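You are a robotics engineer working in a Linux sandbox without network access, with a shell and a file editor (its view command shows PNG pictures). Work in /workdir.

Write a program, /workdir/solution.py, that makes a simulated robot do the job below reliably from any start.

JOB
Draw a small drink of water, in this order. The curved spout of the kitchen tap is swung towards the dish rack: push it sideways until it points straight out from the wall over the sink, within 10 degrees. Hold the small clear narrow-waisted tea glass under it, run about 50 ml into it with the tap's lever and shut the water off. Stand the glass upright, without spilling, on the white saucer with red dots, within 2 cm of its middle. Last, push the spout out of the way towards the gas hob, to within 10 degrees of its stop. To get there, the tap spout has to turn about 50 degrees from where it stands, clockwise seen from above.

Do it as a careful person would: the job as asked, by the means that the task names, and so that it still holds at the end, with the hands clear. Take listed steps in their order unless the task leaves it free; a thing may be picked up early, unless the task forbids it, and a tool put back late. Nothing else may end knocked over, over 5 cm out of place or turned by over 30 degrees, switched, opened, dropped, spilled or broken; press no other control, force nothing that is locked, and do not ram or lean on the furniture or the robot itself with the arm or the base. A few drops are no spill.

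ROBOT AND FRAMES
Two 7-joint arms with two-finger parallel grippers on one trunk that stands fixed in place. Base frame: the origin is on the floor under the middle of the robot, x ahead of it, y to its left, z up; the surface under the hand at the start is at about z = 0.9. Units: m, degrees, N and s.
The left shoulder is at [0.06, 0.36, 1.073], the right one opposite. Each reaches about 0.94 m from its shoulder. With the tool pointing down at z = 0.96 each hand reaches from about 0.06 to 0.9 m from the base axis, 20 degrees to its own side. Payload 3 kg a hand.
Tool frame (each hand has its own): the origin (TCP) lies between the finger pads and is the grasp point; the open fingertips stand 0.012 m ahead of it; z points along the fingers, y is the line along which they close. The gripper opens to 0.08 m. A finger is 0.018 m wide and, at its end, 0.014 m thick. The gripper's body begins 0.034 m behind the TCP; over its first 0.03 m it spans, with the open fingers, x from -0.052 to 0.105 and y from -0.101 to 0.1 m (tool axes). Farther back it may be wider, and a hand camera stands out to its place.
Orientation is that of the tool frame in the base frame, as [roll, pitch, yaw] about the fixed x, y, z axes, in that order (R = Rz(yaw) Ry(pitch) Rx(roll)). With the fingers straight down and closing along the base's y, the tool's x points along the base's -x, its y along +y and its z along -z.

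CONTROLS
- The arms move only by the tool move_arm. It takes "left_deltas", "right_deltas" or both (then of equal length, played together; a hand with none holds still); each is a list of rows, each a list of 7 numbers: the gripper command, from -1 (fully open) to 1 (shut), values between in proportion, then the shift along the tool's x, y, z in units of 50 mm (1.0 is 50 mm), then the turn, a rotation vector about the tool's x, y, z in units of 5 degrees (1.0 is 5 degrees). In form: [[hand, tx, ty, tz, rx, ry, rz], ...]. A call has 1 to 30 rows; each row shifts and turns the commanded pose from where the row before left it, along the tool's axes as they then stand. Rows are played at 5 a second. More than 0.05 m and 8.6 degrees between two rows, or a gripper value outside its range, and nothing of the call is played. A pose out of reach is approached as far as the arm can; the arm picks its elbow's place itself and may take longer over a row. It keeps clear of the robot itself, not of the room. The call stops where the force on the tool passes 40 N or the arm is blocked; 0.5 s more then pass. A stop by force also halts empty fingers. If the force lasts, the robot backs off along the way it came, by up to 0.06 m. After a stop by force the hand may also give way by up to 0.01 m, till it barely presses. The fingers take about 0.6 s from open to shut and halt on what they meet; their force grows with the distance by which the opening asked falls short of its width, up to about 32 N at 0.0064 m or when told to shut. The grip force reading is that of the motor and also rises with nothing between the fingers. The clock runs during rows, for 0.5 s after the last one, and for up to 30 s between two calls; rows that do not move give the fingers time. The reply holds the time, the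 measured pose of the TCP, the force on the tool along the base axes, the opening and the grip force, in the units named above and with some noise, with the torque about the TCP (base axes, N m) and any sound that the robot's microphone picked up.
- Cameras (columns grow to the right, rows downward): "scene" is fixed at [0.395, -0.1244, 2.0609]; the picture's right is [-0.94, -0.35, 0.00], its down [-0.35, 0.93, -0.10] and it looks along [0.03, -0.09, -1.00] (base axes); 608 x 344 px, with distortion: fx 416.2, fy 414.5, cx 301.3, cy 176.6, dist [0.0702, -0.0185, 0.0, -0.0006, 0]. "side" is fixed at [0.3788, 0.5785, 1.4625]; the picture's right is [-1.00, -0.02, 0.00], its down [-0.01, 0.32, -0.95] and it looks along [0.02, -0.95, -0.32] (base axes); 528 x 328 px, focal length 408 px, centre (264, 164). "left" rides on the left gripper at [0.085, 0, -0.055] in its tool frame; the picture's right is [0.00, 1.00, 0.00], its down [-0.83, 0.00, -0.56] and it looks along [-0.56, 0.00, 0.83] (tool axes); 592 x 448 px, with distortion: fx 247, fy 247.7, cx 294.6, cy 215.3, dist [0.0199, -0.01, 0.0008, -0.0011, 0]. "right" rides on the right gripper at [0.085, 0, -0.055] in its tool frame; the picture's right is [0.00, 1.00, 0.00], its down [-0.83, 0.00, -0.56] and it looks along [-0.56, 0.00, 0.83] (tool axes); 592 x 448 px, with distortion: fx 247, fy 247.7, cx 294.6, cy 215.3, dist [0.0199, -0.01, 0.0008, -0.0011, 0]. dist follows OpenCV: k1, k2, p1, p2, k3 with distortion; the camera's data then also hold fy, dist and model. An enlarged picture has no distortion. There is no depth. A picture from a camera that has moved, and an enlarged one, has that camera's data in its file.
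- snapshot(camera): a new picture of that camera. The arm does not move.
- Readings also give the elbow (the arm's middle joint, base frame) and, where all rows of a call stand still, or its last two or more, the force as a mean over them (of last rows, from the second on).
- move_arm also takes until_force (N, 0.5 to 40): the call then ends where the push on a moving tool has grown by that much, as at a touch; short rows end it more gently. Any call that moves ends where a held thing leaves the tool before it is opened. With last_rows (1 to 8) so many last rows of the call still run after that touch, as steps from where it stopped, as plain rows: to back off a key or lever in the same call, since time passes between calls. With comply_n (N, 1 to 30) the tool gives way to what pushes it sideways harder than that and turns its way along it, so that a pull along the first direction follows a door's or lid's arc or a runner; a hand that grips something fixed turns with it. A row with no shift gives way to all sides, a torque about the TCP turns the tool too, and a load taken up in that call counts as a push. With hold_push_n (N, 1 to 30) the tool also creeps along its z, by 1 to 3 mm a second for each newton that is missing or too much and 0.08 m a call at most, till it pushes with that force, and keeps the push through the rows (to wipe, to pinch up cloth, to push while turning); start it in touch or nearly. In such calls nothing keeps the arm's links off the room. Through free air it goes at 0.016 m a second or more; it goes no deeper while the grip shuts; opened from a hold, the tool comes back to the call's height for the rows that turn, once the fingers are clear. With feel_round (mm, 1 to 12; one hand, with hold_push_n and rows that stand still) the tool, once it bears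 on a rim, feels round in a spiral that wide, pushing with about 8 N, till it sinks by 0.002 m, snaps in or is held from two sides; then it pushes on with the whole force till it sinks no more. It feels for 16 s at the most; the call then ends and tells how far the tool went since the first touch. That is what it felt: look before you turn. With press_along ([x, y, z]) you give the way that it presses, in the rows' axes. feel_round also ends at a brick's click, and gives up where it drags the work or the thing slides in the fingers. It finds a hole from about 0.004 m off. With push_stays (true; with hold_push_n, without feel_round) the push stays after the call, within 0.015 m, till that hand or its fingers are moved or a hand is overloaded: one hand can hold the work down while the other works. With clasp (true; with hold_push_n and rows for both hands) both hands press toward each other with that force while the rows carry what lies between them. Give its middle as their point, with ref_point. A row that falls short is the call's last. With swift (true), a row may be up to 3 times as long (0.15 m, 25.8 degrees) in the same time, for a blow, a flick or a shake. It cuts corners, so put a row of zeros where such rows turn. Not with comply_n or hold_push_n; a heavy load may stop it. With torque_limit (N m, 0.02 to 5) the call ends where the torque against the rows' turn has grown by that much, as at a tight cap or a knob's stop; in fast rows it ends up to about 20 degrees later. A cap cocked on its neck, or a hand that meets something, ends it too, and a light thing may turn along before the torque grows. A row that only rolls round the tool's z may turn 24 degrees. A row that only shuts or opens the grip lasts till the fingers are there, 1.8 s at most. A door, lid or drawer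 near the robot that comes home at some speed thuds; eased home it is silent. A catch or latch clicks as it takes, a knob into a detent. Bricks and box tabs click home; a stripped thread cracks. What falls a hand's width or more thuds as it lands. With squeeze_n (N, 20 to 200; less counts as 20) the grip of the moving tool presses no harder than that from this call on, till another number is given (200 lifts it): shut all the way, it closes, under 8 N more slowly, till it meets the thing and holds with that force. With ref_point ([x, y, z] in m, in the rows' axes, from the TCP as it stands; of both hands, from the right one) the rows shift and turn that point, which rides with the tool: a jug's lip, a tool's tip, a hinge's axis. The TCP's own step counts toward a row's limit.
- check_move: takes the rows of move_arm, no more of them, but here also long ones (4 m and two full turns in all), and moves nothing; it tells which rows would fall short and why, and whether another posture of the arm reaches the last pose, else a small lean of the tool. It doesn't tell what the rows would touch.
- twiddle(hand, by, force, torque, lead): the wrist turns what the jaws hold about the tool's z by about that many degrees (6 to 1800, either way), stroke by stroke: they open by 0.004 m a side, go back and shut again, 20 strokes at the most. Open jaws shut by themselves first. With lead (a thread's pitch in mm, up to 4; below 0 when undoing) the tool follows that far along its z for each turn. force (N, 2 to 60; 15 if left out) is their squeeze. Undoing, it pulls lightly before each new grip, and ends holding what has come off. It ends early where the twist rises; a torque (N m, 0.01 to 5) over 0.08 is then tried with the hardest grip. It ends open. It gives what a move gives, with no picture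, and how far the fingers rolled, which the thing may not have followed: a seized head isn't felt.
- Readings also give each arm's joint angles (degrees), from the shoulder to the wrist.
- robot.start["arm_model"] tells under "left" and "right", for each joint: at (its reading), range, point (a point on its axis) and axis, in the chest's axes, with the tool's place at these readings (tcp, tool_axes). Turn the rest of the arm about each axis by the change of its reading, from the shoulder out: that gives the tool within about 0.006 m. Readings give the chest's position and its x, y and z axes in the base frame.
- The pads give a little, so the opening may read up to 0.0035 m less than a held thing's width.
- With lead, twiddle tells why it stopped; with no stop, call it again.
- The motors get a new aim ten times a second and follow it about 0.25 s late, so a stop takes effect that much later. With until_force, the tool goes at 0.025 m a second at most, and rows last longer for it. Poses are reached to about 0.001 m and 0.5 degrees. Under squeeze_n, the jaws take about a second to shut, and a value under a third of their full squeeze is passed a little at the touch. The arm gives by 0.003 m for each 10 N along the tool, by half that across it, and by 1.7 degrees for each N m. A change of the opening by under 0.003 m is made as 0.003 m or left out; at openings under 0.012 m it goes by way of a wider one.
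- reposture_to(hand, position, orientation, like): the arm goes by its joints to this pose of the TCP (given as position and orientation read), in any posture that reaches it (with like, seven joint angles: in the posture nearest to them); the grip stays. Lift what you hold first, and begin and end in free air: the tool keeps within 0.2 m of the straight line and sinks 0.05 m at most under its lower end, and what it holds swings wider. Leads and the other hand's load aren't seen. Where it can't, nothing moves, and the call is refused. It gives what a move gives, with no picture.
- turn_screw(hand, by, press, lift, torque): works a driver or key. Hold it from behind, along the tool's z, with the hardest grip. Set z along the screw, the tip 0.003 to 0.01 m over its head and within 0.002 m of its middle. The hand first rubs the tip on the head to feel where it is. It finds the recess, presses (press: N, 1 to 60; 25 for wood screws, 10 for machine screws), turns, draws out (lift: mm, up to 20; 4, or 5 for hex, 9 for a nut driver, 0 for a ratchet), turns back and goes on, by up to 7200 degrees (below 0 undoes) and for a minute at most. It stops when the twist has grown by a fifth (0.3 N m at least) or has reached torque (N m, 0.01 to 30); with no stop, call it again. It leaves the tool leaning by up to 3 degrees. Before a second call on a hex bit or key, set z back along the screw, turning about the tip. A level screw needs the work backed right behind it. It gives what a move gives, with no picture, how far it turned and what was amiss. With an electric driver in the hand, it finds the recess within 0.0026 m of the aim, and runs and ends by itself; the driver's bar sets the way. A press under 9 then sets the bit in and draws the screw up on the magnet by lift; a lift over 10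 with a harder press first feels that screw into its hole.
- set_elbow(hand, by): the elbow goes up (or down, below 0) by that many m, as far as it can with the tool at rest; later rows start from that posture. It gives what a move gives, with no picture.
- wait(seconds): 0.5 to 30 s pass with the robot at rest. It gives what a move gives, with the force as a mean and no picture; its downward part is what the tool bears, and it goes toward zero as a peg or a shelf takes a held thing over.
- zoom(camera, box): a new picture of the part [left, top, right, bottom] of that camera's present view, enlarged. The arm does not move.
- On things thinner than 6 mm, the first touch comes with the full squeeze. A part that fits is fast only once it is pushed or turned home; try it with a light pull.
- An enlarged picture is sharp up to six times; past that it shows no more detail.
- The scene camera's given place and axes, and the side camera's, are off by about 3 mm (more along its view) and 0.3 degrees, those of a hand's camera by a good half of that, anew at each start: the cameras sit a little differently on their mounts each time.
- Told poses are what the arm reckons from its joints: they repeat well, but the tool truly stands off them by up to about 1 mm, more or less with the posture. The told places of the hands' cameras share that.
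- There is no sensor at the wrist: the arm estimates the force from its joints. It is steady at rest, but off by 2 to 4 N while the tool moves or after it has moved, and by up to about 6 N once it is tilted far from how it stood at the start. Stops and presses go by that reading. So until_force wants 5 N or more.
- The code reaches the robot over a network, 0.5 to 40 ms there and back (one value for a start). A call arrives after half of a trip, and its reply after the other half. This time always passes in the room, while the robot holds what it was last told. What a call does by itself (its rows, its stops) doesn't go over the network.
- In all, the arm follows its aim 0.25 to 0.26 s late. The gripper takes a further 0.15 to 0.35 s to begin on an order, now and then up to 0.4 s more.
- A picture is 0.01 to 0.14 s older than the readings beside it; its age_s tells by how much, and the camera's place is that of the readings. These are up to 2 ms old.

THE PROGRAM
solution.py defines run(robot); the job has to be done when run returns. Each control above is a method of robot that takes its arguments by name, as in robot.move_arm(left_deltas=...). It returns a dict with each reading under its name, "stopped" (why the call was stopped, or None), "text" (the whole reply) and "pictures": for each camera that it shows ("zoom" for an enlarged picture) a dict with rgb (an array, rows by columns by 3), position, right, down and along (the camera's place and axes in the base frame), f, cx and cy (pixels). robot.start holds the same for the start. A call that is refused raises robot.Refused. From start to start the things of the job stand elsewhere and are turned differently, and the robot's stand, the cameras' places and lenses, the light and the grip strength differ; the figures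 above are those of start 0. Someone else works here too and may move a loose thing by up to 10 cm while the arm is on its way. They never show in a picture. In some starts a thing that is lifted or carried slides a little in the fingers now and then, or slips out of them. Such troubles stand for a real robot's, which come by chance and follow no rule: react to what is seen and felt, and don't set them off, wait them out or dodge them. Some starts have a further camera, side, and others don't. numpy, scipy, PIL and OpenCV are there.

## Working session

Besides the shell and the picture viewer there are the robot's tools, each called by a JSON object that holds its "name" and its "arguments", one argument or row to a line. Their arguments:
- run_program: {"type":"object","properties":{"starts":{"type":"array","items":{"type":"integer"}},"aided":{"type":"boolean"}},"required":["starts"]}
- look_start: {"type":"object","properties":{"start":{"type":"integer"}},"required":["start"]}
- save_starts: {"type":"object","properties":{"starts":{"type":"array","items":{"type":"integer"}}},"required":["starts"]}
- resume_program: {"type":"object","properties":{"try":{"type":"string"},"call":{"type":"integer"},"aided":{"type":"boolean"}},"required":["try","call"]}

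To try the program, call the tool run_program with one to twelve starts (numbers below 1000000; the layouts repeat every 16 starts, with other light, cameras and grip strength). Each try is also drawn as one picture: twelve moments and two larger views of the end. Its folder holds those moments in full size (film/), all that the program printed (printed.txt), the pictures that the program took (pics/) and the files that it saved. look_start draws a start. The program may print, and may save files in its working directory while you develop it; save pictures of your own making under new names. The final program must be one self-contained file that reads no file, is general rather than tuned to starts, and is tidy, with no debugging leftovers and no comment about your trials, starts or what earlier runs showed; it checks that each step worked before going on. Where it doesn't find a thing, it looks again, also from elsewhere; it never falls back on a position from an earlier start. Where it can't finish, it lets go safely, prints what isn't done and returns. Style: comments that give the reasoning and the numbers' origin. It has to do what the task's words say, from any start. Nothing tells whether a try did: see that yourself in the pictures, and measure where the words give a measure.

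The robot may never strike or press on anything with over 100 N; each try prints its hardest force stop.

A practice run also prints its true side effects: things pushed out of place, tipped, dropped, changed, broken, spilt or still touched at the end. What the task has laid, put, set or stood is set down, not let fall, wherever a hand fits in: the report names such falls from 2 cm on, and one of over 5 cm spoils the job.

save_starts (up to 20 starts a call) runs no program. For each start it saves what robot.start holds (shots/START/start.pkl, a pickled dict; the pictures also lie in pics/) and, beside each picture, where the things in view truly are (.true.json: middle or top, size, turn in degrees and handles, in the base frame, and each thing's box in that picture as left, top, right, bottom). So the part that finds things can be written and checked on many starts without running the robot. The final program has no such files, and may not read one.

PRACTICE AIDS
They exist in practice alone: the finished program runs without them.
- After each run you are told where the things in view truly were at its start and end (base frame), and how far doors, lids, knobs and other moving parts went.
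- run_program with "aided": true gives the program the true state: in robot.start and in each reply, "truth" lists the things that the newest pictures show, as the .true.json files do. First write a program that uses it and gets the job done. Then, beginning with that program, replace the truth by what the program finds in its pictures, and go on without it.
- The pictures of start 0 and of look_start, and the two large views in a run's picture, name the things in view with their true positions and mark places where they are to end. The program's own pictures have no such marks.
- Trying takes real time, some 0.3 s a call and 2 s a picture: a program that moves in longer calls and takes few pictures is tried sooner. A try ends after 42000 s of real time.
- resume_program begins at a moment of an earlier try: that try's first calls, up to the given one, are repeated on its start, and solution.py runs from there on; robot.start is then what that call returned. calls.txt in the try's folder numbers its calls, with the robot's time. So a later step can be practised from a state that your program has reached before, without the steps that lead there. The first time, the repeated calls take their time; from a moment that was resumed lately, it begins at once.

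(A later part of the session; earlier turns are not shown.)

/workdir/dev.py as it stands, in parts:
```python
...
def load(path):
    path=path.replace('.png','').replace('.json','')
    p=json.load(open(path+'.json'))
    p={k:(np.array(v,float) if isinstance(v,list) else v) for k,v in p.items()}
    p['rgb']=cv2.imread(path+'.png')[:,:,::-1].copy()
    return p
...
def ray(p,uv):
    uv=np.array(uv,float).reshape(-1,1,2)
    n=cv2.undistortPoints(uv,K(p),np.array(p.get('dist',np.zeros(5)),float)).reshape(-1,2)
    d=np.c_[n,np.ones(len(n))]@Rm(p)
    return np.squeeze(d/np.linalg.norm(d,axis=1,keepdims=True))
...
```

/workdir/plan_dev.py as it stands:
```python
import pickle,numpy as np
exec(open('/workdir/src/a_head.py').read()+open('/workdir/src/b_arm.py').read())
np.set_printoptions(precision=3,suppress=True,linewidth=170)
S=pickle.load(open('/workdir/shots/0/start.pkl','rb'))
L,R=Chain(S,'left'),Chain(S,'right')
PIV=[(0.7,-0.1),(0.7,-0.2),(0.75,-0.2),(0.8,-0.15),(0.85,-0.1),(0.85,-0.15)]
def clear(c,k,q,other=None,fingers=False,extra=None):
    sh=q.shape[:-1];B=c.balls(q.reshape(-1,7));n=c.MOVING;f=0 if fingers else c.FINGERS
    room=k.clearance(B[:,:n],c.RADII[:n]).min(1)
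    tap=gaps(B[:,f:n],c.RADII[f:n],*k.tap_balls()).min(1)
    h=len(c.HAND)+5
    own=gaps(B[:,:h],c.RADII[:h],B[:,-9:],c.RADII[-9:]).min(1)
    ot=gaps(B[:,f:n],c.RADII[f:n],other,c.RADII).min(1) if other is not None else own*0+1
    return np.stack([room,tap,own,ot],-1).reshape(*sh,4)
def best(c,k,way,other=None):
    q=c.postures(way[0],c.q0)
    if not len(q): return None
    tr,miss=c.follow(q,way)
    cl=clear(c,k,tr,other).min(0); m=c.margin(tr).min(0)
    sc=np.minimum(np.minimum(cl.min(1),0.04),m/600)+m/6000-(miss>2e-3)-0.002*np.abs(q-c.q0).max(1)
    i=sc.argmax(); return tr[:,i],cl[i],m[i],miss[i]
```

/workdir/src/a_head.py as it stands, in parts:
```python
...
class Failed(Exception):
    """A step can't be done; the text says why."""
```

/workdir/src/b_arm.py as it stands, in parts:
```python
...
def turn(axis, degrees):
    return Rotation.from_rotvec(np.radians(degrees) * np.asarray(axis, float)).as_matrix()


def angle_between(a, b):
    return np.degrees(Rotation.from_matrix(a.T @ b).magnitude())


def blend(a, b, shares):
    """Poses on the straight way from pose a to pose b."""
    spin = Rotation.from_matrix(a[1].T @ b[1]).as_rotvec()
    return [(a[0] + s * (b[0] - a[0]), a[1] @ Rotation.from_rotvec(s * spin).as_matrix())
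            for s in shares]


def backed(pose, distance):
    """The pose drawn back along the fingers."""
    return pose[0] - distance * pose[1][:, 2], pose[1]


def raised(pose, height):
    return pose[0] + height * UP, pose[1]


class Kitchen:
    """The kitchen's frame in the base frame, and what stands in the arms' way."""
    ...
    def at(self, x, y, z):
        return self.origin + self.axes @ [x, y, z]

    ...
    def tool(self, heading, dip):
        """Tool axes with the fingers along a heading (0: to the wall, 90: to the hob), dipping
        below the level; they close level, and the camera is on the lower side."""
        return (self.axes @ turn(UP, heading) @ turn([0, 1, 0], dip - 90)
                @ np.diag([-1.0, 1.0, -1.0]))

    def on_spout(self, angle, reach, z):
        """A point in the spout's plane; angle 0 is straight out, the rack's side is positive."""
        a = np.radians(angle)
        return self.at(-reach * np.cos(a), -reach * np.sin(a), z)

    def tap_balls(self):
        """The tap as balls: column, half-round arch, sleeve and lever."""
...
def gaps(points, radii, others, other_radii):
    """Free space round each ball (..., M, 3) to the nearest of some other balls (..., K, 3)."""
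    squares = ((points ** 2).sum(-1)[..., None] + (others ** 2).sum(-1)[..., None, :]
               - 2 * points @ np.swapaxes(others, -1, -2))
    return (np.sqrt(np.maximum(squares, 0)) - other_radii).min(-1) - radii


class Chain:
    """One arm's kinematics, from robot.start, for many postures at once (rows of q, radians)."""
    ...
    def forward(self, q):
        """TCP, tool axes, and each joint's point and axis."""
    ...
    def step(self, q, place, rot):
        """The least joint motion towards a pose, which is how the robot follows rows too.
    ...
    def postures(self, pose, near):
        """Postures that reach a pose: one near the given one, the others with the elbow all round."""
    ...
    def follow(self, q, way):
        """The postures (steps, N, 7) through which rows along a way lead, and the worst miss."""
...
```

```bash
cd /workdir; cat > src/c_motion.py <<'E'


# ---------------------------------------------------------------- moving

class Arm:
    """One arm: its readings, its rows, and the choice of postures that keep clear."""

    def __init__(self, body, side):
        self.body, self.side = body, side
        self.chain = Chain(body.robot.start, side)
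        self.opening = min(self.read("grip_width"), OPEN)
        self.aim = self.pose

    def read(self, name):
        return self.body.latest[f"{self.side}_{name}"]

    @property
    def pose(self):
        return (np.array(self.read("position"), float),
                Rotation.from_euler("xyz", self.read("orientation"), degrees=True).as_matrix())

    @property
    def q(self):
        return np.radians(self.read("joint angles"))

    def play(self, poses, **options):
        """One row to each pose. Rows count from the commanded pose, so that is tracked here."""
        grip = float(np.clip(1 - 2 * self.opening / OPEN, -1, 1))
        for first in range(0, len(poses), 30):
            rows = []
            for place, rot in poses[first:first + 30]:
                spin = Rotation.from_matrix(self.aim[1].T @ rot).as_rotvec()
                rows.append([grip, *(self.aim[1].T @ (place - self.aim[0]) / 0.05).tolist(),
                             *(np.degrees(spin) / 5).tolist()])
                self.aim = place, rot
            reply = self.body.call("move_arm", **{self.side + "_deltas": rows}, **options)
            if reply["stopped"]:
                self.aim = self.pose
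                return reply["stopped"]
        return None

    def glide(self, *way, speed=0.2, spin=35, **options):
        """Go straight from pose to pose, easing in and out of each leg; the top speeds are in
        m/s and degrees/s. Returns why the arm was stopped, or None."""
        poses, last = [], self.aim
        for pose in way:
            seconds = max(np.linalg.norm(pose[0] - last[0]) / speed, angle_between(last[1], pose[1]) / spin)
            count = int(seconds * np.pi / 2 * 5) + 1
            poses += blend(last, pose, (1 - np.cos(np.pi * np.arange(1, count + 1) / count)) / 2)
            last = pose
        return self.play(poses, **options)

    def move(self, *way, **options):
        """Glide through free air, and check that the tool got there."""
        stopped = self.glide(*way, **options)
        miss = np.linalg.norm(self.pose[0] - way[-1][0])
        if stopped or miss > 0.008 or angle_between(self.pose[1], way[-1][1]) > 3:
            self.aim = self.pose
            raise Failed(f"the {self.side} arm fell short ({stopped or 'out of reach'})")

    def grip(self, opening, **options):
        self.opening = opening
        self.play([self.aim] * 2, **options)
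        return self.read("grip_width")

    def clearance(self, q, working):
        """The least free space round the arm in each posture. At work the fingers may touch."""
        chain, kitchen = self.chain, self.body.kitchen
        balls = chain.balls(q.reshape(-1, 7))
        part = slice(chain.FINGERS if working else 0, chain.MOVING)
        hand = slice(0, len(chain.HAND) + 5)
        other = self.body.right if self is self.body.left else self.body.left
        tap, tap_radii = kitchen.tap_balls()
        others = np.vstack([other.chain.balls(other.q[None])[0], tap])
        free = [kitchen.clearance(balls[:, part], chain.RADII[part]),
                gaps(balls[:, part], chain.RADII[part], others, np.r_[chain.RADII, tap_radii]),
                gaps(balls[:, hand], chain.RADII[hand], balls[:, -9:], chain.RADII[-9:])]
        return np.hstack(free).min(1).reshape(q.shape[:-1])

    def rate(self, q, way):
        """How good each posture is to follow a way from: its worst clearance, or its worst joint
        margin with 6 degrees worth 1 cm. More than 3 cm and 18 degrees count for little."""
        trace, miss = self.chain.follow(q, way)
        margin = self.chain.margin(trace).min(0) / 600
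        worst = np.minimum(self.clearance(trace, True).min(0), margin)
        return np.where(miss < 0.002, np.minimum(worst, 0.03) + 0.1 * np.minimum(margin, 0.06), -1)

    def route(self, goal):
        """Joint stations from here to a posture: straight if that is clear, else by a detour."""
        here = self.q
        # Neither end may be blamed for the room it has: only ask not to get closer than that.
        wanted = min(0.025, *(self.clearance(np.array([here, goal]), False) - 0.003))
        shares = np.linspace(0, 1, 30)[:, None, None]
        if self.clearance(here + shares * (goal - here), False).min() >= wanted:
            return [goal]
        rng = np.random.default_rng(0)
        for spread in (0.25, 0.5):
            via = here + rng.uniform(0.2, 0.8, (60, 1)) * (goal - here) + rng.normal(0, spread, (60, 7))
            via = via[self.chain.margin(via) > 5]
            legs = np.vstack([here + shares * (via - here), via + shares * (goal - via)])
            via = via[self.clearance(legs, False).min(0) >= wanted]
            if len(via):
                length = np.linalg.norm(via - here, axis=1) + np.linalg.norm(via - goal, axis=1)
                return [via[length.argmin()], goal]
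        return None

    def travel(self, *ways):
        """Go by the joints to the start of the best of some ways, in the posture from which rows
        follow it best. Returns that way. Rows alone would let the elbow drift into the room."""
        options = []
        for rank, way in enumerate(ways):
            q = self.chain.postures(way[0], self.q)
            if len(q):
                score = self.rate(q, way)
                price = 0.002 * np.linalg.norm(q - self.q, axis=1) + 0.0002 * rank
                options += [(s - p, goal, way) for s, p, goal in zip(score, price, q) if s > 0]
        for _, goal, way in sorted(options, key=lambda option: -option[0])[:6]:
            stations = self.route(goal)
            if stations:
                for station in stations:
                    self.swing(station)
                self.aim = self.pose
                self.move(way[0])
                return way
        raise Failed(f"the {self.side} arm finds no clear way")

    def swing(self, goal):
        """A joint move, in stages of 45 degrees at most so that it stays on the checked line."""
        here = self.q
        count = int(np.abs(goal - here).max() / np.radians(45)) + 1
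        for q in here + np.arange(1, count + 1)[:, None] / count * (goal - here):
            place, rot = (part[0] for part in self.chain.forward(q[None])[:2])
            reply = self.body.call(
                "reposture_to", hand=self.side, position=place.tolist(), like=np.degrees(q).tolist(),
                orientation=Rotation.from_matrix(rot).as_euler("xyz", degrees=True).tolist())
            self.aim = self.pose
            if reply["stopped"]:
                raise Failed(f"the {self.side} arm was stopped ({reply['stopped']})")


class Body:
    """The robot with its newest readings."""

    def __init__(self, robot):
        self.robot, self.latest = robot, robot.start
        self.kitchen = None
        self.left, self.right = Arm(self, "left"), Arm(self, "right")

    def call(self, name, **arguments):
        reply = getattr(self.robot, name)(**arguments)
        if "left_position" in reply:
            self.latest = reply
        return reply
E
echo "OPEN = 0.08" >> src/a_head.py
cat > src/dbg.py <<'E'


np.set_printoptions(precision=4,suppress=True,linewidth=170)
_call=Body.call
TRUTH={}
def _logged(self,name,**a):
    r=_call(self,name,**a)
    self.n=getattr(self,'n',0)+1
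    for t in r.get('truth',[]): TRUTH[t['name']]=t
    if name in('move_arm','reposture_to'):
        h=a.get('hand') or ('left' if 'left_deltas' in a else 'right')
        extra=[l for l in r['text'].split('\n') if not l.startswith(('left_','right_','chest','t:','stops so','left joints','right joints'))]
        print('#%d'%self.n,r['t'],name[:4],h[0],r[h+'_position'],r[h+'_orientation'],'F',r[h+'_ft_force'],'w',r[h+'_grip_width'],r[h+'_finger_force'],'q',[round(x) for x in r[h+'_joint angles']],('dq %.1f'%np.abs(np.array(a['like'])-r[h+'_joint angles']).max()) if 'like' in a else '',r['stopped'] or '',extra or '')
    return r
Body.call=_logged
def tr(name):
    for k,t in TRUTH.items():
        if name in k: return t
def zoomat(b,cam,X,size):
    p=b.call('snapshot',camera=cam)['pictures'][cam]
    c=np.array([p['right'],p['down'],p['along']])@(np.array(X)-p['position'])
    u,v=p['cx']+p['f']*c[0]/c[2],p['cy']+p['f']*c[1]/c[2]
    H,W=p['rgb'].shape[:2]; w=min(W,max(W/6,p['f']*size/c[2])); hh=w*H/W
    l=np.clip(u-w/2,0,W-w); t=np.clip(v-hh/2,0,H-hh)
    return b.call('zoom',camera=cam,box=[int(l),int(t),int(l+w),int(t+hh)])
E
cat > exp.py <<'E'
def run(robot):
    for t in robot.start['truth']: TRUTH[t['name']]=t
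    b=Body(robot); L,R=b.left,b.right
    k=b.kitchen=Kitchen(tr('spout')['pivot'][:2],0); k.spout_angle=50
    G=np.array(tr('tea glass')['centre']); G[2]=0.9
    L.travel([(k.at(-0.30,0.22,1.12),k.tool(-95,30))])
    R.opening=0.05
    arc=[(k.on_spout(a,0.172,1.135),k.tool(20+a/2,42)) for a in np.arange(50,-5,-3)]
    k.spout_angle=50
    R.travel([backed(arc[0],0.06),arc[0]])
    R.move(arc[0],speed=0.08)
    R.play(arc[1:]); R.move(arc[-2]); R.move(backed(arc[-2],0.07)); k.spout_angle=0
    R.opening=0.08
    H=k.at(-0.29,-0.05,0.95)
    def way(hd):
        T=k.tool(hd,90); return [(G+[0,0,0.19],T),(G+[0,0,0.077],T),(G+[0,0,0.127],T),(H+[0,0,0.077],k.tool(85,90))]
    w=R.travel(*[way(h) for h in (0,30,-30,60,90)])
    zoomat(b,'right',G+[0,0,.05],0.14)
    R.move(w[1],speed=0.08); R.grip(0,squeeze_n=20)
    R.move(w[2],speed=0.06); R.move(w[3],speed=0.12)
    zoomat(b,'right',H+[0,0,.05],0.14); print(tr('tea glass'))
    T=k.tool(-95,10)
    take=(H+[0,0,0.05],T); fill=(k.at(-0.183,0,0.985),T)
    L.travel([backed(take,0.1),backed(take,0.05)])
    zoomat(b,'left',H+[0,0,.045],0.14)
    L.move(take,speed=0.05)
    b.call('snapshot',camera='left');b.call('snapshot',camera='side')
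    if L.grip(0,squeeze_n=20)<0.02: return
    R.grip(0.08); R.move(raised(w[3],0.06),speed=0.08)
    zoomat(b,'right',H+[0,0,.05],0.14); print(tr('tea glass'))
    R.move((w[3][0]+[-0.03,-0.13,0.08],w[3][1]))
    L.move(fill,speed=0.06)
    b.call('snapshot',camera='left'); print(tr('tea glass'))
    T=turn([1,0,0],30)@k.tool(0,70)
    lev=(k.at(-0.085,-0.073,0.972),T)
    R.opening=0.04
    R.travel([backed(lev,0.06),lev]); R.grip(0.04)
    b.call('snapshot',camera='right');
    R.move(lev,speed=0.05)
    b.call('snapshot',camera='right');b.call('snapshot',camera='side')
    R.grip(0)
    b.call('snapshot',camera='right'); print(tr('lever'))
E
cat src/a_head.py src/b_arm.py src/c_motion.py src/dbg.py exp.py > solution.py
```

```text
(no output)
```

{"name": "run_program", "arguments": {
  "starts": [0],
  "aided": true
}}

```text
start 0: the program crashed; ended at 7 s after 5 calls; force stops 0; side effects: none; picture: runs/005_start0/film.png
truly, at the start (base frame, m): tap spout middle [0.638, -0.173, 1.117], turned to 50.0 degrees (shut -35.0, open 50.0); tea glass middle [0.407, -0.568, 0.943], turned 173.0 degrees; tea saucer middle [0.288, -0.326, 0.908], turned -161.0 degrees; glass wall cupboard door middle [0.478, -0.321, 1.754], turned to 0.0 degrees (shut 0.0, open 92.0); serving spoon middle [0.53, -0.521, 1.005], turned 119.0 degrees; silk posy in foam middle [0.69, 0.16, 1.026], turned -90.0 degrees; lace pot middle [0.69, 0.158, 0.963], turned -90.0 degrees
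truly, at the end (base frame, m): tap spout middle [0.638, -0.173, 1.117], turned to 50.0 degrees (shut -35.0, open 50.0); tea glass middle [0.407, -0.568, 0.943], turned 173.0 degrees; tea saucer middle [0.288, -0.326, 0.908], turned -161.0 degrees; blue dish cloth middle [0.324, 0.217, 0.916], its own corners [[0.237, 0.247, 0.901], [0.285, 0.147, 0.902], [0.404, 0.129, 0.901], [0.364, 0.329, 0.924]], 51% lying open; front left hob knob middle [0.385, 0.375, 0.97], turned to 0.0 degrees (shut 0.0, open 160.0); back left hob knob middle [0.47, 0.375, 0.97], turned to 0.0 degrees (shut 0.0, open 160.0); silk posy in foam middle [0.69, 0.16, 1.026], turned -90.0 degrees; front right hob knob middle [0.555, 0.375, 0.97], turned to 0.0 degrees (shut 0.0, open 160.0); lace pot middle [0.69, 0.158, 0.963], turned -90.0 degrees; back right hob knob middle [0.64, 0.375, 0.97], turned to 0.0 degrees (shut 0.0, open 160.0); glass wall cupboard door middle [0.478, -0.321, 1.754], turned to 0.0 degrees (shut 0.0, open 92.0); kitchen tap lever middle [0.644, -0.17, 0.967], turned to -0.0 degrees (shut 0.0, open 48.0); serving spoon middle [0.53, -0.521, 1.005], turned 119.0 degrees; steel soup pot middle [0.405, 0.555, 1.027], turned -90.0 degrees
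truly, parts that move: tap spout turns from -35 (shut) to 50 (open) degrees: 50 at the start, 50 to 50 on the way, 50 at the end; glass wall cupboard door turns from 0 (shut) to 92 (open) degrees: 0 at the start, 0 to 0 on the way, 0 at the end; kitchen tap lever turns from 0 (shut) to 48 (open) degrees: -0 at the start, -0 to -0 on the way, -0 at the end; back left hob knob turns from 0 (shut) to 160 (open) degrees: 0 at the start, 0 to 0 on the way, 0 at the end; front left hob knob turns from 0 (shut) to 160 (open) degrees: 0 at the start, 0 to 0 on the way, 0 at the end; front right hob knob turns from 0 (shut) to 160 (open) degrees: 0 at the start, 0 to 0 on the way, 0 at the end; soap pump slides from 0 (shut) to 14 (open) mm: -0 at the start, -0 to -0 on the way, -0 at the end; back right hob knob turns from 0 (shut) to 160 (open) degrees: 0 at the start, 0 to 0 on the way, 0 at the end
#1 1.7 repo l [0.4564, 0.0551, 1.2799] [-163.5, -1.0, 146.9] F [-0.1, -1.7, -1.6] w 0.0799 0.0 q [30, -9, 1, 99, 16, 92, -2] dq 1.9  
#2 3.3 repo l [0.4337, 0.0636, 1.2295] [-150.8, 16.1, 124.8] F [-1.5, -0.2, 1.3] w 0.0799 0.1 q [27, -16, -2, 117, 33, 83, -39] dq 1.9  
#3 4.9 repo l [0.4171, 0.0849, 1.1789] [-152.2, 41.1, 110.6] F [-1.1, -0.6, 0.2] w 0.0799 0.1 q [23, -23, -2, 134, 50, 74, -76] dq 0.2  
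#4 6.5 repo l [0.4, 0.1199, 1.1203] [179.6, 60.0, 84.8] F [-1.2, -0.3, -0.9] w 0.0799 0.1 q [21, -30, -5, 152, 66, 64, -114] dq 0.6  
#5 7.3 move l [0.3999, 0.12, 1.1202] [179.7, 60.0, 84.9] F [-1.6, -0.2, 0.0] w 0.0799 0.1 q [21, -30, -5, 152, 66, 64, -114]   
Traceback (most recent call last):
  File "solution.py", line 398, in run
    R.travel([backed(arc[0],0.06),arc[0]])
    ~~~~~~~~^^^^^^^^^^^^^^^^^^^^^^^^^^^^^^
  File "solution.py", line 335, in travel
    raise Failed(f"the {self.side} arm finds no clear way")
<run_path>.Failed: the right arm finds no clear way
```

```bash
cd /workdir; cat > t4.py <<'E'
from plan_dev import *
for P in [PIV[0],PIV[2],PIV[4]]:
  k=Kitchen(P,0)
  for a,hd in [(50,45),(50,30),(50,60),(-4,20),(-4,30),(-37,0),(-37,-15)]:
    k.spout_angle=a
    for d,z,r in [(42,1.135,0.172),(35,1.125,0.174),(30,1.11,0.178),(25,1.11,0.178)]:
        pose=(k.on_spout(a,r,z),k.tool(hd,d))
        r=best(R,k,[backed(pose,0.06),pose])
        print(P,a,hd,d,*( (np.degrees(r[0][-1]).round(),r[1],r[2].round()) if r else [None]))
E
python3 t4.py
python3 -c "
from dev import *
p=load('runs/003_start0/pics/029_side');q=load('runs/003_start0/pics/003_right')
Z=load('runs/002_start0/pics/001_zoom')
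a=np.radians(50);n=np.array([np.sin(a),-np.cos(a),0]);P=np.array([.7,-.1,0])
for uv in [(150,235),(141,170),(136,110),(145,75),(165,48),(200,35),(235,41),(255,60),(264,73),(274,115),(278,127)]:
    d=ray(Z,np.array(uv)/.8);t=(P-Z['position'])@n/(d@n);X=Z['position']+t*d-P
    print(uv,round(-X[0]*np.cos(a)-X[1]*np.sin(a),4),round(X[2],4))
"
```

```text
(0.7, -0.1) 50 45 42 [ 86. -52. -74. 140. -52.  23.  -1.] [0.004 0.019 0.176 1.   ] 32.0
(0.7, -0.1) 50 45 35 [ 87. -54. -79. 142. -62.  14.   4.] [0.046 0.02  0.142 1.   ] 28.0
(0.7, -0.1) 50 45 30 [ 88. -54. -85. 143. -72.   6.   9.] [0.026 0.021 0.117 1.   ] 25.0
(0.7, -0.1) 50 45 25 [ -63.  -38.   62.  144.  112.   64. -110.] [0.024 0.022 0.155 1.   ] 24.0
(0.7, -0.1) 50 30 42 [ 77. -37. -68. 142. -58.  13.  22.] [0.02  0.019 0.156 1.   ] 28.0
(0.7, -0.1) 50 30 35 [-68. -62.  67. 143. 111.  63. -83.] [0.024 0.019 0.16  1.   ] 26.0
(0.7, -0.1) 50 30 30 [ -31.  -21.   45.  141.  110.   25. -108.] [0.022 0.021 0.167 1.   ] 24.0
(0.7, -0.1) 50 30 25 [  88.  -57.  -81.  139. -125.   15.   69.] [0.047 0.022 0.13  1.   ] 28.0
(0.7, -0.1) 50 60 42 [ 88. -56. -74. 137. -34.  30. -29.] [0.003 0.019 0.216 1.   ] 37.0
(0.7, -0.1) 50 60 35 [ 88. -59. -77. 140. -33.  22. -33.] [0.042 0.02  0.194 1.   ] 32.0
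(0.7, -0.1) 50 60 30 [ 88. -63. -81. 143. -36.  17. -35.] [0.03  0.021 0.171 1.   ] 29.0
(0.7, -0.1) 50 60 25 [ 83. -47. -71. 144.  37.  13. -91.] [0.043 0.022 0.174 1.   ] 27.0
(0.7, -0.1) -4 20 42 [-43. -55.  70. 139.  85.  34. -44.] [0.078 0.019 0.178 1.   ] 30.0
(0.7, -0.1) -4 20 35 [-41. -50.  74. 141.  99.  22. -57.] [0.114 0.019 0.155 1.   ] 26.0
(0.7, -0.1) -4 20 30 [-38. -37.  75. 138. 121.   8. -84.] [0.144 0.021 0.17  1.   ] 28.0
(0.7, -0.1) -4 20 25 [-40. -45.  76. 138. 134.  14. -91.] [0.139 0.022 0.165 1.   ] 28.0
(0.7, -0.1) -4 30 42 [-37. -43.  66. 140.  85.  30. -58.] [0.064 0.018 0.179 1.   ] 29.0
(0.7, -0.1) -4 30 35 [-32. -35.  66. 140. 101.  19. -75.] [0.102 0.018 0.159 1.   ] 26.0
(0.7, -0.1) -4 30 30 [ -19.  -20.   56.  135.  132.    6. -115.] [0.062 0.02  0.19  1.   ] 29.0
(0.7, -0.1) -4 30 25 [ -31.  -31.   65.  139.  137.   16. -113.] [0.076 0.021 0.169 1.   ] 26.0
(0.7, -0.1) -37 0 42 [-52. -49.  84. 126.  41.  24.  15.] [0.071 0.018 0.267 1.   ] 45.0
(0.7, -0.1) -37 0 35 [-52. -53.  87. 129.  47.  15.  13.] [0.071 0.018 0.242 1.   ] 41.0
(0.7, -0.1) -37 0 30 [-53. -56.  91. 130.  50.   8.  14.] [0.073 0.02  0.224 1.   ] 38.0
(0.7, -0.1) -37 0 25 [-54. -57.  93. 131.  51.   2.  15.] [0.073 0.021 0.214 1.   ] 35.0
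(0.7, -0.1) -37 -15 42 [-51. -32.  85. 122. -14.  32.  67.] [0.062 0.019 0.306 1.   ] 51.0
(0.7, -0.1) -37 -15 35 [-51. -39.  85. 125. -15.  25.  72.] [0.063 0.019 0.284 1.   ] 47.0
(0.7, -0.1) -37 -15 30 [-52. -46.  86. 128. -14.  20.  75.] [0.064 0.021 0.269 1.   ] 44.0
(0.7, -0.1) -37 -15 25 [-53. -54.  86. 129.  -9.  17.  74.] [0.064 0.022 0.264 1.   ] 42.0
(0.75, -0.2) 50 45 42 [ 84. -54. -79. 132. -38.  28. -23.] [0.004 0.019 0.234 1.   ] 41.0
(0.75, -0.2) 50 45 35 [ 70. -25. -67. 134.  45.  21. -86.] [0.021 0.02  0.227 1.   ] 36.0
(0.75, -0.2) 50 45 30 [ 76. -31. -72. 136.  51.  16. -96.] [0.034 0.021 0.206 1.   ] 33.0
(0.75, -0.2) 50 45 25 [ 80. -42. -75. 138.  47.   9. -97.] [0.048 0.022 0.193 1.   ] 31.0
(0.75, -0.2) 50 30 42 [ 82. -51. -79. 133. -60.  23.   8.] [0.02  0.019 0.193 1.   ] 37.0
(0.75, -0.2) 50 30 35 [ 83. -53. -83. 135. -72.  15.  16.] [0.063 0.019 0.162 1.   ] 33.0
(0.75, -0.2) 50 30 30 [ 84. -54. -88. 134. -86.   7.  25.] [0.057 0.021 0.144 1.   ] 31.0
(0.75, -0.2) 50 30 25 [  86.  -55.  -91.  131. -103.    2.   40.] [0.053 0.022 0.141 1.   ] 31.0
(0.75, -0.2) 50 60 42 [ 82. -40. -78. 127.   3.  36. -65.] [0.003 0.019 0.292 1.   ] 47.0
(0.75, -0.2) 50 60 35 [ 82. -44. -79. 130.  10.  31. -73.] [0.026 0.02  0.272 1.   ] 44.0
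(0.75, -0.2) 50 60 30 [ 83. -51. -82. 133.   8.  27. -75.] [0.043 0.021 0.259 1.   ] 41.0
(0.75, -0.2) 50 60 25 [ 84. -56. -82. 134.  10.  24. -79.] [0.043 0.022 0.25  1.   ] 39.0
(0.75, -0.2) -4 20 42 [-49. -41.  65. 139.  85.  30. -61.] [0.078 0.019 0.184 1.   ] 30.0
(0.75, -0.2) -4 20 35 [-43. -32.  65. 139. 101.  18. -78.] [0.114 0.019 0.164 1.   ] 26.0
(0.75, -0.2) -4 20 30 [ -24.  -16.   49.  134.  134.    5. -122.] [0.066 0.021 0.2   1.   ] 30.0
(0.75, -0.2) -4 20 25 [ -43.  -31.   65.  139.  135.   18. -112.] [0.094 0.022 0.166 1.   ] 26.0
(0.75, -0.2) -4 30 42 [-43. -32.  58. 139.  83.  31. -72.] [0.064 0.018 0.192 1.   ] 31.0
(0.75, -0.2) -4 30 35 [-30. -23.  51. 140.  97.  20. -89.] [0.098 0.018 0.175 1.   ] 27.0
(0.75, -0.2) -4 30 30 [  88.  -36.  -77.  136. -122.    7.   84.] [0.089 0.02  0.143 1.   ] 30.0
(0.75, -0.2) -4 30 25 [  92.  -52.  -78.  139. -130.   17.   81.] [0.111 0.021 0.131 1.   ] 27.0
(0.75, -0.2) -37 0 42 [ 58.  -6. -32. 127. -62.  24.  76.] [0.071 0.018 0.251 1.   ] 43.0
(0.75, -0.2) -37 0 35 [-61. -52.  87. 129.  74.  15. -19.] [0.071 0.018 0.221 1.   ] 39.0
(0.75, -0.2) -37 0 30 [-63. -60.  90. 128.  92.  14. -29.] [0.073 0.02  0.211 1.   ] 36.0
(0.75, -0.2) -37 0 25 [-63. -63.  91. 127. 104.  10. -38.] [0.073 0.021 0.212 1.   ] 36.0
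(0.75, -0.2) -37 -15 42 [-61. -50.  83. 127.  34.  26.  24.] [0.062 0.019 0.272 1.   ] 45.0
(0.75, -0.2) -37 -15 35 [-61. -52.  85. 130.  31.  16.  30.] [0.063 0.019 0.246 1.   ] 40.0
(0.75, -0.2) -37 -15 30 [-62. -58.  89. 132.  40.  11.  27.] [0.064 0.021 0.226 1.   ] 37.0
(0.75, -0.2) -37 -15 25 [-62. -60.  90. 134.  35.   6.  33.] [0.064 0.022 0.215 1.   ] 35.0
(0.85, -0.1) 50 45 42 [-54.  19.  68. 113.  28.  22. -61.] [0.004 0.019 0.327 1.   ] 55.0
(0.85, -0.1) 50 45 35 [-58.  23.  73. 116.  41.  15. -76.] [0.026 0.02  0.302 1.   ] 48.0
(0.85, -0.1) 50 45 30 [ 120.  -28. -103.  117.   53.   11.  -91.] [0.032 0.021 0.286 1.   ] 44.0
(0.85, -0.1) 50 45 25 [-103.  -41.   94.  116.  116.   67. -104.] [0.027 0.022 0.282 1.   ] 48.0
(0.85, -0.1) 50 30 42 [ 42.   9. -32. 113.  58.  21. -65.] [0.02  0.019 0.327 1.   ] 53.0
(0.85, -0.1) 50 30 35 [ 32.   9. -20. 114.  78.  16. -86.] [0.021 0.019 0.322 1.   ] 49.0
(0.85, -0.1) 50 30 30 [-97. -41.  94. 116. 114.  47. -93.] [0.034 0.021 0.274 1.   ] 49.0
(0.85, -0.1) 50 30 25 [  62.   15.  -54.  115.  113.   26. -113.] [0.021 0.022 0.296 1.   ] 51.0
(0.85, -0.1) 50 60 42 [-62.  35.  78. 108.   7.  33. -61.] [0.003 0.019 0.362 1.   ] 64.0
(0.85, -0.1) 50 60 35 [-65.  43.  82. 112.   7.  26. -65.] [0.039 0.02  0.35  1.   ] 56.0
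(0.85, -0.1) 50 60 30 [-63.  36.  77. 113.  34.  25. -87.] [0.026 0.021 0.327 1.   ] 58.0
(0.85, -0.1) 50 60 25 [-65.  40.  80. 114.  38.  23. -93.] [0.036 0.022 0.317 1.   ] 56.0
(0.85, -0.1) -4 20 42 [-77. -40.  93. 115.  80.  28. -48.] [0.078 0.019 0.287 1.   ] 52.0
(0.85, -0.1) -4 20 35 [-77. -43.  95. 116.  98.  23. -62.] [0.114 0.019 0.271 1.   ] 49.0
(0.85, -0.1) -4 20 30 [-76. -46.  95. 117. 115.  23. -74.] [0.147 0.021 0.266 1.   ] 48.0
(0.85, -0.1) -4 20 25 [-76. -52.  93. 118. 127.  25. -81.] [0.152 0.022 0.264 1.   ] 37.0
(0.85, -0.1) -4 30 42 [-78. -34.  94. 115.  83.  32. -62.] [0.064 0.018 0.288 1.   ] 52.0
(0.85, -0.1) -4 30 35 [-81. -26. 102. 116.  95.  20. -77.] [0.102 0.018 0.272 1.   ] 49.0
(0.85, -0.1) -4 30 30 [-80. -29. 101. 117. 114.  21. -93.] [0.102 0.02  0.269 1.   ] 48.0
(0.85, -0.1) -4 30 25 [ -79.  -32.   99.  118.  126.   24. -102.] [0.093 0.021 0.266 1.   ] 38.0
(0.85, -0.1) -37 0 42 [ 58.  20. -31. 101. -35.  24.  60.] [0.071 0.018 0.354 1.   ] 56.0
(0.85, -0.1) -37 0 35 [-85. -53. 103. 103.  48.  17.   8.] [0.071 0.018 0.347 1.   ] 46.0
(0.85, -0.1) -37 0 30 [-84. -56. 105. 105.  53.   9.   6.] [0.073 0.02  0.332 1.   ] 42.0
(0.85, -0.1) -37 0 25 [-84. -60. 105. 105.  62.   5.   1.] [0.073 0.021 0.327 1.   ] 38.0
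(0.85, -0.1) -37 -15 42 [ 81.  32. -58.  96. -16.  33.  62.] [0.062 0.019 0.364 1.   ] 54.0
(0.85, -0.1) -37 -15 35 [-88. -44. 108. 101.  -4.  24.  59.] [0.063 0.019 0.365 1.   ] 55.0
(0.85, -0.1) -37 -15 30 [-87. -47. 106. 104. -10.  19.  67.] [0.064 0.021 0.361 1.   ] 51.0
(0.85, -0.1) -37 -15 25 [-85. -51. 103. 105. -13.  16.  73.] [0.064 0.022 0.358 1.   ] 46.0
(150, 235) -0.0062 0.9822
(141, 170) -0.0056 1.0645
(136, 110) -0.0016 1.1346
(145, 75) 0.0133 1.1699
(165, 48) 0.0392 1.193
(200, 35) 0.0818 1.1963
(235, 41) 0.1255 1.1771
(255, 60) 0.1505 1.1459
(264, 73) 0.1618 1.1255
(274, 115) 0.1717 1.0652
(278, 127) 0.1764 1.0466
```

```bash
cd /workdir; python3 - <<'E'
s=open('exp.py').read()
s=s.replace("arc=[(k.on_spout(a,0.172,1.135),k.tool(20+a/2,42)) for a in np.arange(50,-5,-3)]","arc=[(k.on_spout(a,0.171,1.11),k.tool(27+a/2,28)) for a in np.arange(50,-5,-3)]")
s=s.replace("R.travel([backed(arc[0],0.06),arc[0]])","R.travel([backed(arc[0],0.06),arc[0]])")
open('exp.py','w').write(s)
E
cat src/a_head.py src/b_arm.py src/c_motion.py src/dbg.py exp.py > solution.py
```

```text
(no output)
```

{"name": "run_program", "arguments": {
  "starts": [0],
  "aided": true
}}

```text
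start 0: the program crashed; ended at 23 s after 14 calls; force stops 0; side effects: none; picture: runs/006_start0/film.png
truly, at the start (base frame, m): tap spout middle [0.638, -0.173, 1.117], turned to 50.0 degrees (shut -35.0, open 50.0); tea glass middle [0.407, -0.568, 0.943], turned 173.0 degrees; tea saucer middle [0.288, -0.326, 0.908], turned -161.0 degrees; glass wall cupboard door middle [0.478, -0.321, 1.754], turned to 0.0 degrees (shut 0.0, open 92.0); serving spoon middle [0.53, -0.521, 1.005], turned 119.0 degrees; silk posy in foam middle [0.69, 0.16, 1.026], turned -90.0 degrees; lace pot middle [0.69, 0.158, 0.963], turned -90.0 degrees
truly, at the end (base frame, m): tap spout middle [0.604, -0.101, 1.117], turned to 0.7 degrees (shut -35.0, open 50.0); tea glass middle [0.407, -0.568, 0.943], turned 173.0 degrees; tea saucer middle [0.288, -0.326, 0.908], turned -161.0 degrees; blue dish cloth middle [0.324, 0.217, 0.916], its own corners [[0.237, 0.247, 0.901], [0.285, 0.147, 0.902], [0.404, 0.129, 0.901], [0.364, 0.329, 0.924]], 51% lying open; kitchen tap lever middle [0.644, -0.17, 0.967], turned to -0.0 degrees (shut 0.0, open 48.0); soap pump middle [0.7, -0.255, 1.06], slid to -0.0 (shut 0.0, open 0.014); front left hob knob middle [0.385, 0.375, 0.97], turned to 0.0 degrees (shut 0.0, open 160.0); back left hob knob middle [0.47, 0.375, 0.97], turned to 0.0 degrees (shut 0.0, open 160.0); silk posy in foam middle [0.69, 0.16, 1.026], turned -90.0 degrees; washing-up liquid dispenser middle [0.715, -0.255, 0.968], turned -90.0 degrees; front right hob knob middle [0.555, 0.375, 0.97], turned to 0.0 degrees (shut 0.0, open 160.0); lace pot middle [0.69, 0.158, 0.963], turned -90.0 degrees; jar of pepper paste middle [0.58, -0.4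, 0.95], turned -94.0 degrees; sink caddy middle [0.715, -0.3, 0.927], turned -90.0 degrees; back right hob knob middle [0.64, 0.375, 0.97], turned to 0.0 degrees (shut 0.0, open 160.0); dish sponge middle [0.715, -0.345, 0.921]
truly, parts that move: tap spout turns from -35 (shut) to 50 (open) degrees: 50 at the start, 0.7 to 50 on the way, 0.7 at the end; glass wall cupboard door turns from 0 (shut) to 92 (open) degrees: 0 at the start, 0 to 0 on the way, 0 at the end; kitchen tap lever turns from 0 (shut) to 48 (open) degrees: -0 at the start, -0 to -0 on the way, -0 at the end; back left hob knob turns from 0 (shut) to 160 (open) degrees: 0 at the start, 0 to 0 on the way, 0 at the end; front left hob knob turns from 0 (shut) to 160 (open) degrees: 0 at the start, 0 to 0 on the way, 0 at the end; front right hob knob turns from 0 (shut) to 160 (open) degrees: 0 at the start, 0 to 0 on the way, 0 at the end; soap pump slides from 0 (shut) to 14 (open) mm: -0 at the start, -0 to -0 on the way, -0 at the end; back right hob knob turns from 0 (shut) to 160 (open) degrees: 0 at the start, 0 to 0 on the way, 0 at the end
#1 1.6 repo l [0.4562, 0.0554, 1.2801] [-163.5, -1.2, 147.1] F [-0.8, 0.1, -1.2] w 0.0799 0.0 q [30, -9, 1, 99, 16, 92, -2] dq 1.9  
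#2 3.3 repo l [0.4336, 0.0627, 1.2298] [-151.0, 16.2, 124.9] F [-0.8, 0.0, 0.0] w 0.0799 0.1 q [27, -16, -1, 117, 33, 82, -39] dq 1.7  
#3 4.9 repo l [0.4172, 0.0847, 1.1797] [-152.7, 41.3, 110.3] F [-0.2, -0.1, -0.2] w 0.0799 0.1 q [23, -23, -3, 134, 50, 74, -76] dq 0.4  
#4 6.5 repo l [0.4003, 0.1203, 1.1199] [179.8, 60.1, 84.8] F [-1.5, -0.3, -1.5] w 0.0799 0.1 q [21, -30, -5, 152, 66, 64, -114] dq 0.9  
#5 7.2 move l [0.4002, 0.1201, 1.12] [-180.0, 60.1, 85.0] F [-1.5, -0.4, -1.4] w 0.0799 0.1 q [21, -30, -5, 152, 66, 65, -114]   
#6 9.4 repo r [0.2756, -0.2459, 1.2992] [152.9, 10.7, -152.5] F [-1.5, -1.7, -1.1] w 0.0799 0.0 q [22, -58, -10, 135, 21, 97, -10] dq 0.4  
#7 10.9 repo r [0.1778, -0.165, 1.231] [122.4, 25.4, -137.3] F [0.0, -0.6, 2.2] w 0.0799 0.0 q [39, -75, -18, 162, 44, 86, -25] dq 5.4  
#8 12.5 repo r [0.383, -0.1693, 1.2319] [120.8, 54.1, -155.5] F [-1.8, -0.1, 1.0] w 0.0799 0.1 q [45, -54, -31, 154, 53, 55, -63] dq 0.6  
#9 14.1 repo r [0.5583, -0.2729, 1.1377] [179.9, 62.3, -127.8] F [-2.2, 0.0, 0.8] w 0.0799 0.0 q [52, -32, -44, 146, 62, 23, -100] dq 1.1  
#10 15.4 move r [0.5567, -0.2728, 1.1388] [-179.7, 61.5, -127.8] F [-0.1, -0.2, -0.2] w 0.05 0.0 q [51, -32, -43, 147, 61, 23, -99]   
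#11 17.1 move r [0.5896, -0.2308, 1.1108] [-179.7, 61.5, -127.7] F [-2.1, -0.4, 1.9] w 0.05 0.1 q [67, -24, -53, 140, 75, 20, -110]   
#12 21.3 move r [0.5297, -0.0881, 1.109] [-179.3, 61.8, -154.3] F [-2.8, -0.1, 0.4] w 0.05 0.1 q [-21, -16, 54, 129, 165, 1, -151]   
#13 22.0 move r [0.5289, -0.0966, 1.1096] [-179.3, 61.8, -153.2] F [-4.1, 1.7, 0.0] w 0.05 0.1 q [-16, -16, 49, 131, 157, 2, -144]   
#14 23.2 move r [0.4734, -0.1248, 1.1428] [-179.5, 61.7, -153.4] F [-0.9, 3.0, -0.1] w 0.05 0.1 q [7, -27, 31, 141, 140, -2, -124]   
Traceback (most recent call last):
  File "solution.py", line 405, in run
    w=R.travel(*[way(h) for h in (0,30,-30,60,90)])
  File "solution.py", line 335, in travel
    raise Failed(f"the {self.side} arm finds no clear way")
<run_path>.Failed: the right arm finds no clear way
```

```bash
cd /workdir; ls src runs; cat > mock.py <<'E'
import pickle,numpy as np,json,glob
from scipy.spatial.transform import Rotation
class Mock:
    """kinematics only"""
    class Refused(Exception): pass
    def __init__(s,i,ns,truth=None):
        st=pickle.load(open(f'/workdir/shots/{i}/start.pkl','rb')); s.start=st; s.ns=ns
        th={}
        for f in glob.glob(f'/workdir/shots/{i}/pics/*.true.json'):
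            for t in json.load(open(f))['things']: th[t['name']]=t
        s.th=th; st['truth']=list(th.values())
        s.c={h:ns['Chain'](st,h) for h in('left','right')}
        s.q={h:s.c[h].q0.copy() for h in s.c}; s.w={h:0.08 for h in s.c}; s.t=0; s.trace=[]; s.n=0
    def reply(s,stopped=None):
        s.n+=1
        r={'stopped':stopped,'text':'','t':round(s.t,1),'pictures':{}}
        for h in s.c:
            p,R=[x[0] for x in s.c[h].forward(s.q[h][None])[:2]]
            r[h+'_position']=p.round(4).tolist(); r[h+'_orientation']=Rotation.from_matrix(R).as_euler('xyz',degrees=True).round(1).tolist()
            r[h+'_joint angles']=np.degrees(s.q[h]).round(1).tolist(); r[h+'_grip_width']=s.w[h]; r[h+'_finger_force']=0; r[h+'_ft_force']=[0,0,0]; r[h+'_mean force']=[0,0,0]
        return r
    def move_arm(s,left_deltas=None,right_deltas=None,**k):
        for h,rows in(('left',left_deltas),('right',right_deltas)):
            if not rows: continue
            assert len(rows)<=30
            c=s.c[h];q=s.q[h][None]; p,R=[x[0] for x in c.forward(q)[:2]]
            for r in rows:
                assert np.linalg.norm(r[1:4])<=1.0001 and np.linalg.norm(r[4:])*5<=8.6,r
                p2=p+R@np.array(r[1:4])*0.05; R2=R@Rotation.from_rotvec(np.radians(np.array(r[4:])*5)).as_matrix()
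                for pose in s.ns['blend']((p,R),(p2,R2),[.33,.67,1,1,1]): q,e=c.step(q,*pose)
                p,R=p2,R2; s.q[h]=q[0]; s.trace.append((h,'row',dict(s.q)))
            s.w[h]=max(0.04 if rows[-1][0]>0.99 else 0,(1-rows[-1][0])*0.04); s.t+=0.2*len(rows)+.5
        return s.reply()
    def reposture_to(s,hand,position,orientation,like):
        a=s.q[hand]
        for u in np.linspace(0,1,8)[1:]:
            s.q[hand]=a+u*(np.radians(like)-a); s.trace.append((hand,'joint',dict(s.q)))
        s.t+=1.6; return s.reply()
    def wait(s,seconds): s.t+=seconds; return s.reply()
E
cat > t5.py <<'E'
import sys,numpy as np
from mock import Mock
ns={}; exec(''.join(open('src/'+f).read() for f in('a_head.py','b_arm.py','c_motion.py')),ns); globals().update(ns)
np.set_printoptions(precision=3,suppress=True,linewidth=170)
m=Mock(0,ns); m.q['left']=np.radians([21,-30,-5,152,66,65,-114]); m.q['right']=np.radians([7,-27,31,141,140,-2,-124])
b=Body(m); b.latest=m.reply(); k=b.kitchen=Kitchen([.7,-.1],0); k.spout_angle=0; R=b.right
G=np.array([.407,-.568,.9]);H=k.at(-0.29,-0.05,0.95)
for hd in (0,30,-30,60,90):
    T=k.tool(hd,90); way=[(G+[0,0,0.19],T),(G+[0,0,0.077],T),(G+[0,0,0.127],T),(H+[0,0,0.077],k.tool(85,90))]
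    q=R.chain.postures(way[0],R.q); sc=R.rate(q,way); i=sc.argmax(); tr,miss=R.chain.follow(q,way)
    print(hd,len(q),sc.max(),np.degrees(q[i]).round(),miss[i],R.clearance(tr[:,i],True).round(3)); print(R.route(q[i]))
print(R.clearance(R.q[None],False))
E
python3 t5.py
```

```text
runs:
002_start0
003_start0
004_start0
005_start0
006_start0

src:
a_head.py
b_arm.py
c_motion.py
dbg.py
0 45 0.021757752684744353 [ 50. -68. -59. 137. -53.  93.  14.] 8.001398954204025e-07 [0.018 0.035 0.052 0.055 0.048 0.044 0.043 0.043 0.046 0.052 0.052 0.052 0.049 0.044 0.039 0.033 0.029 0.024 0.027 0.039 0.055 0.065 0.064 0.063 0.063 0.065 0.068 0.072
 0.076 0.069 0.047 0.026]
[array([ 0.409, -0.989, -0.714,  2.675, -0.446,  1.471, -0.05 ]), array([ 0.873, -1.191, -1.038,  2.395, -0.929,  1.619,  0.247])]
30 45 0.010700128161962022 [ 53. -73. -60. 137. -56.  97. -13.] 7.844561692250121e-07 [0.018 0.033 0.03  0.026 0.026 0.019 0.011 0.018 0.026 0.026 0.023 0.02  0.017 0.014 0.011 0.008 0.007 0.017 0.034 0.054 0.075 0.073 0.071 0.069 0.069 0.07  0.073 0.076
 0.067 0.046 0.026]
[array([ 0.417, -0.958, -0.459,  2.74 ,  0.079,  1.416, -0.483]), array([ 0.928, -1.275, -1.04 ,  2.386, -0.98 ,  1.691, -0.234])]
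-30 43 0.014645747767496983 [-128.   71.  120.  137.  -55.   95.   46.] 7.871340906075281e-07 [0.018 0.033 0.03  0.026 0.026 0.019 0.011 0.018 0.026 0.026 0.031 0.04  0.051 0.052 0.052 0.052 0.054 0.058 0.056 0.051 0.046 0.043 0.045 0.051 0.06  0.069 0.072 0.075
 0.076 0.076 0.076 0.076 0.076 0.076 0.076 0.076 0.061 0.043 0.026]
None
60 41 -0.010717091129470595 [-101.  -54.   57.  139.   43.   81. -127.] 1.496363649821747e-06 [ 0.018  0.007  0.001 -0.002 -0.003 -0.003 -0.014 -0.003 -0.003 -0.003 -0.003 -0.004 -0.005 -0.006 -0.007 -0.005  0.01   0.029  0.05   0.07   0.074  0.074  0.076  0.076
  0.076  0.076  0.076  0.076  0.063  0.044  0.026]
None
90 46 -0.012400655293286014 [ -99.  -51.   56.  139.   41.   79. -156.] 1.8935192519718746e-06 [ 0.015 -0.001 -0.009 -0.013 -0.013 -0.013 -0.016 -0.013 -0.013 -0.013 -0.013 -0.013 -0.013 -0.014 -0.003  0.014  0.033  0.052  0.069  0.071  0.072  0.075  0.076  0.076
  0.076  0.076  0.076  0.076  0.06   0.042  0.026]
None
[0.051]
```

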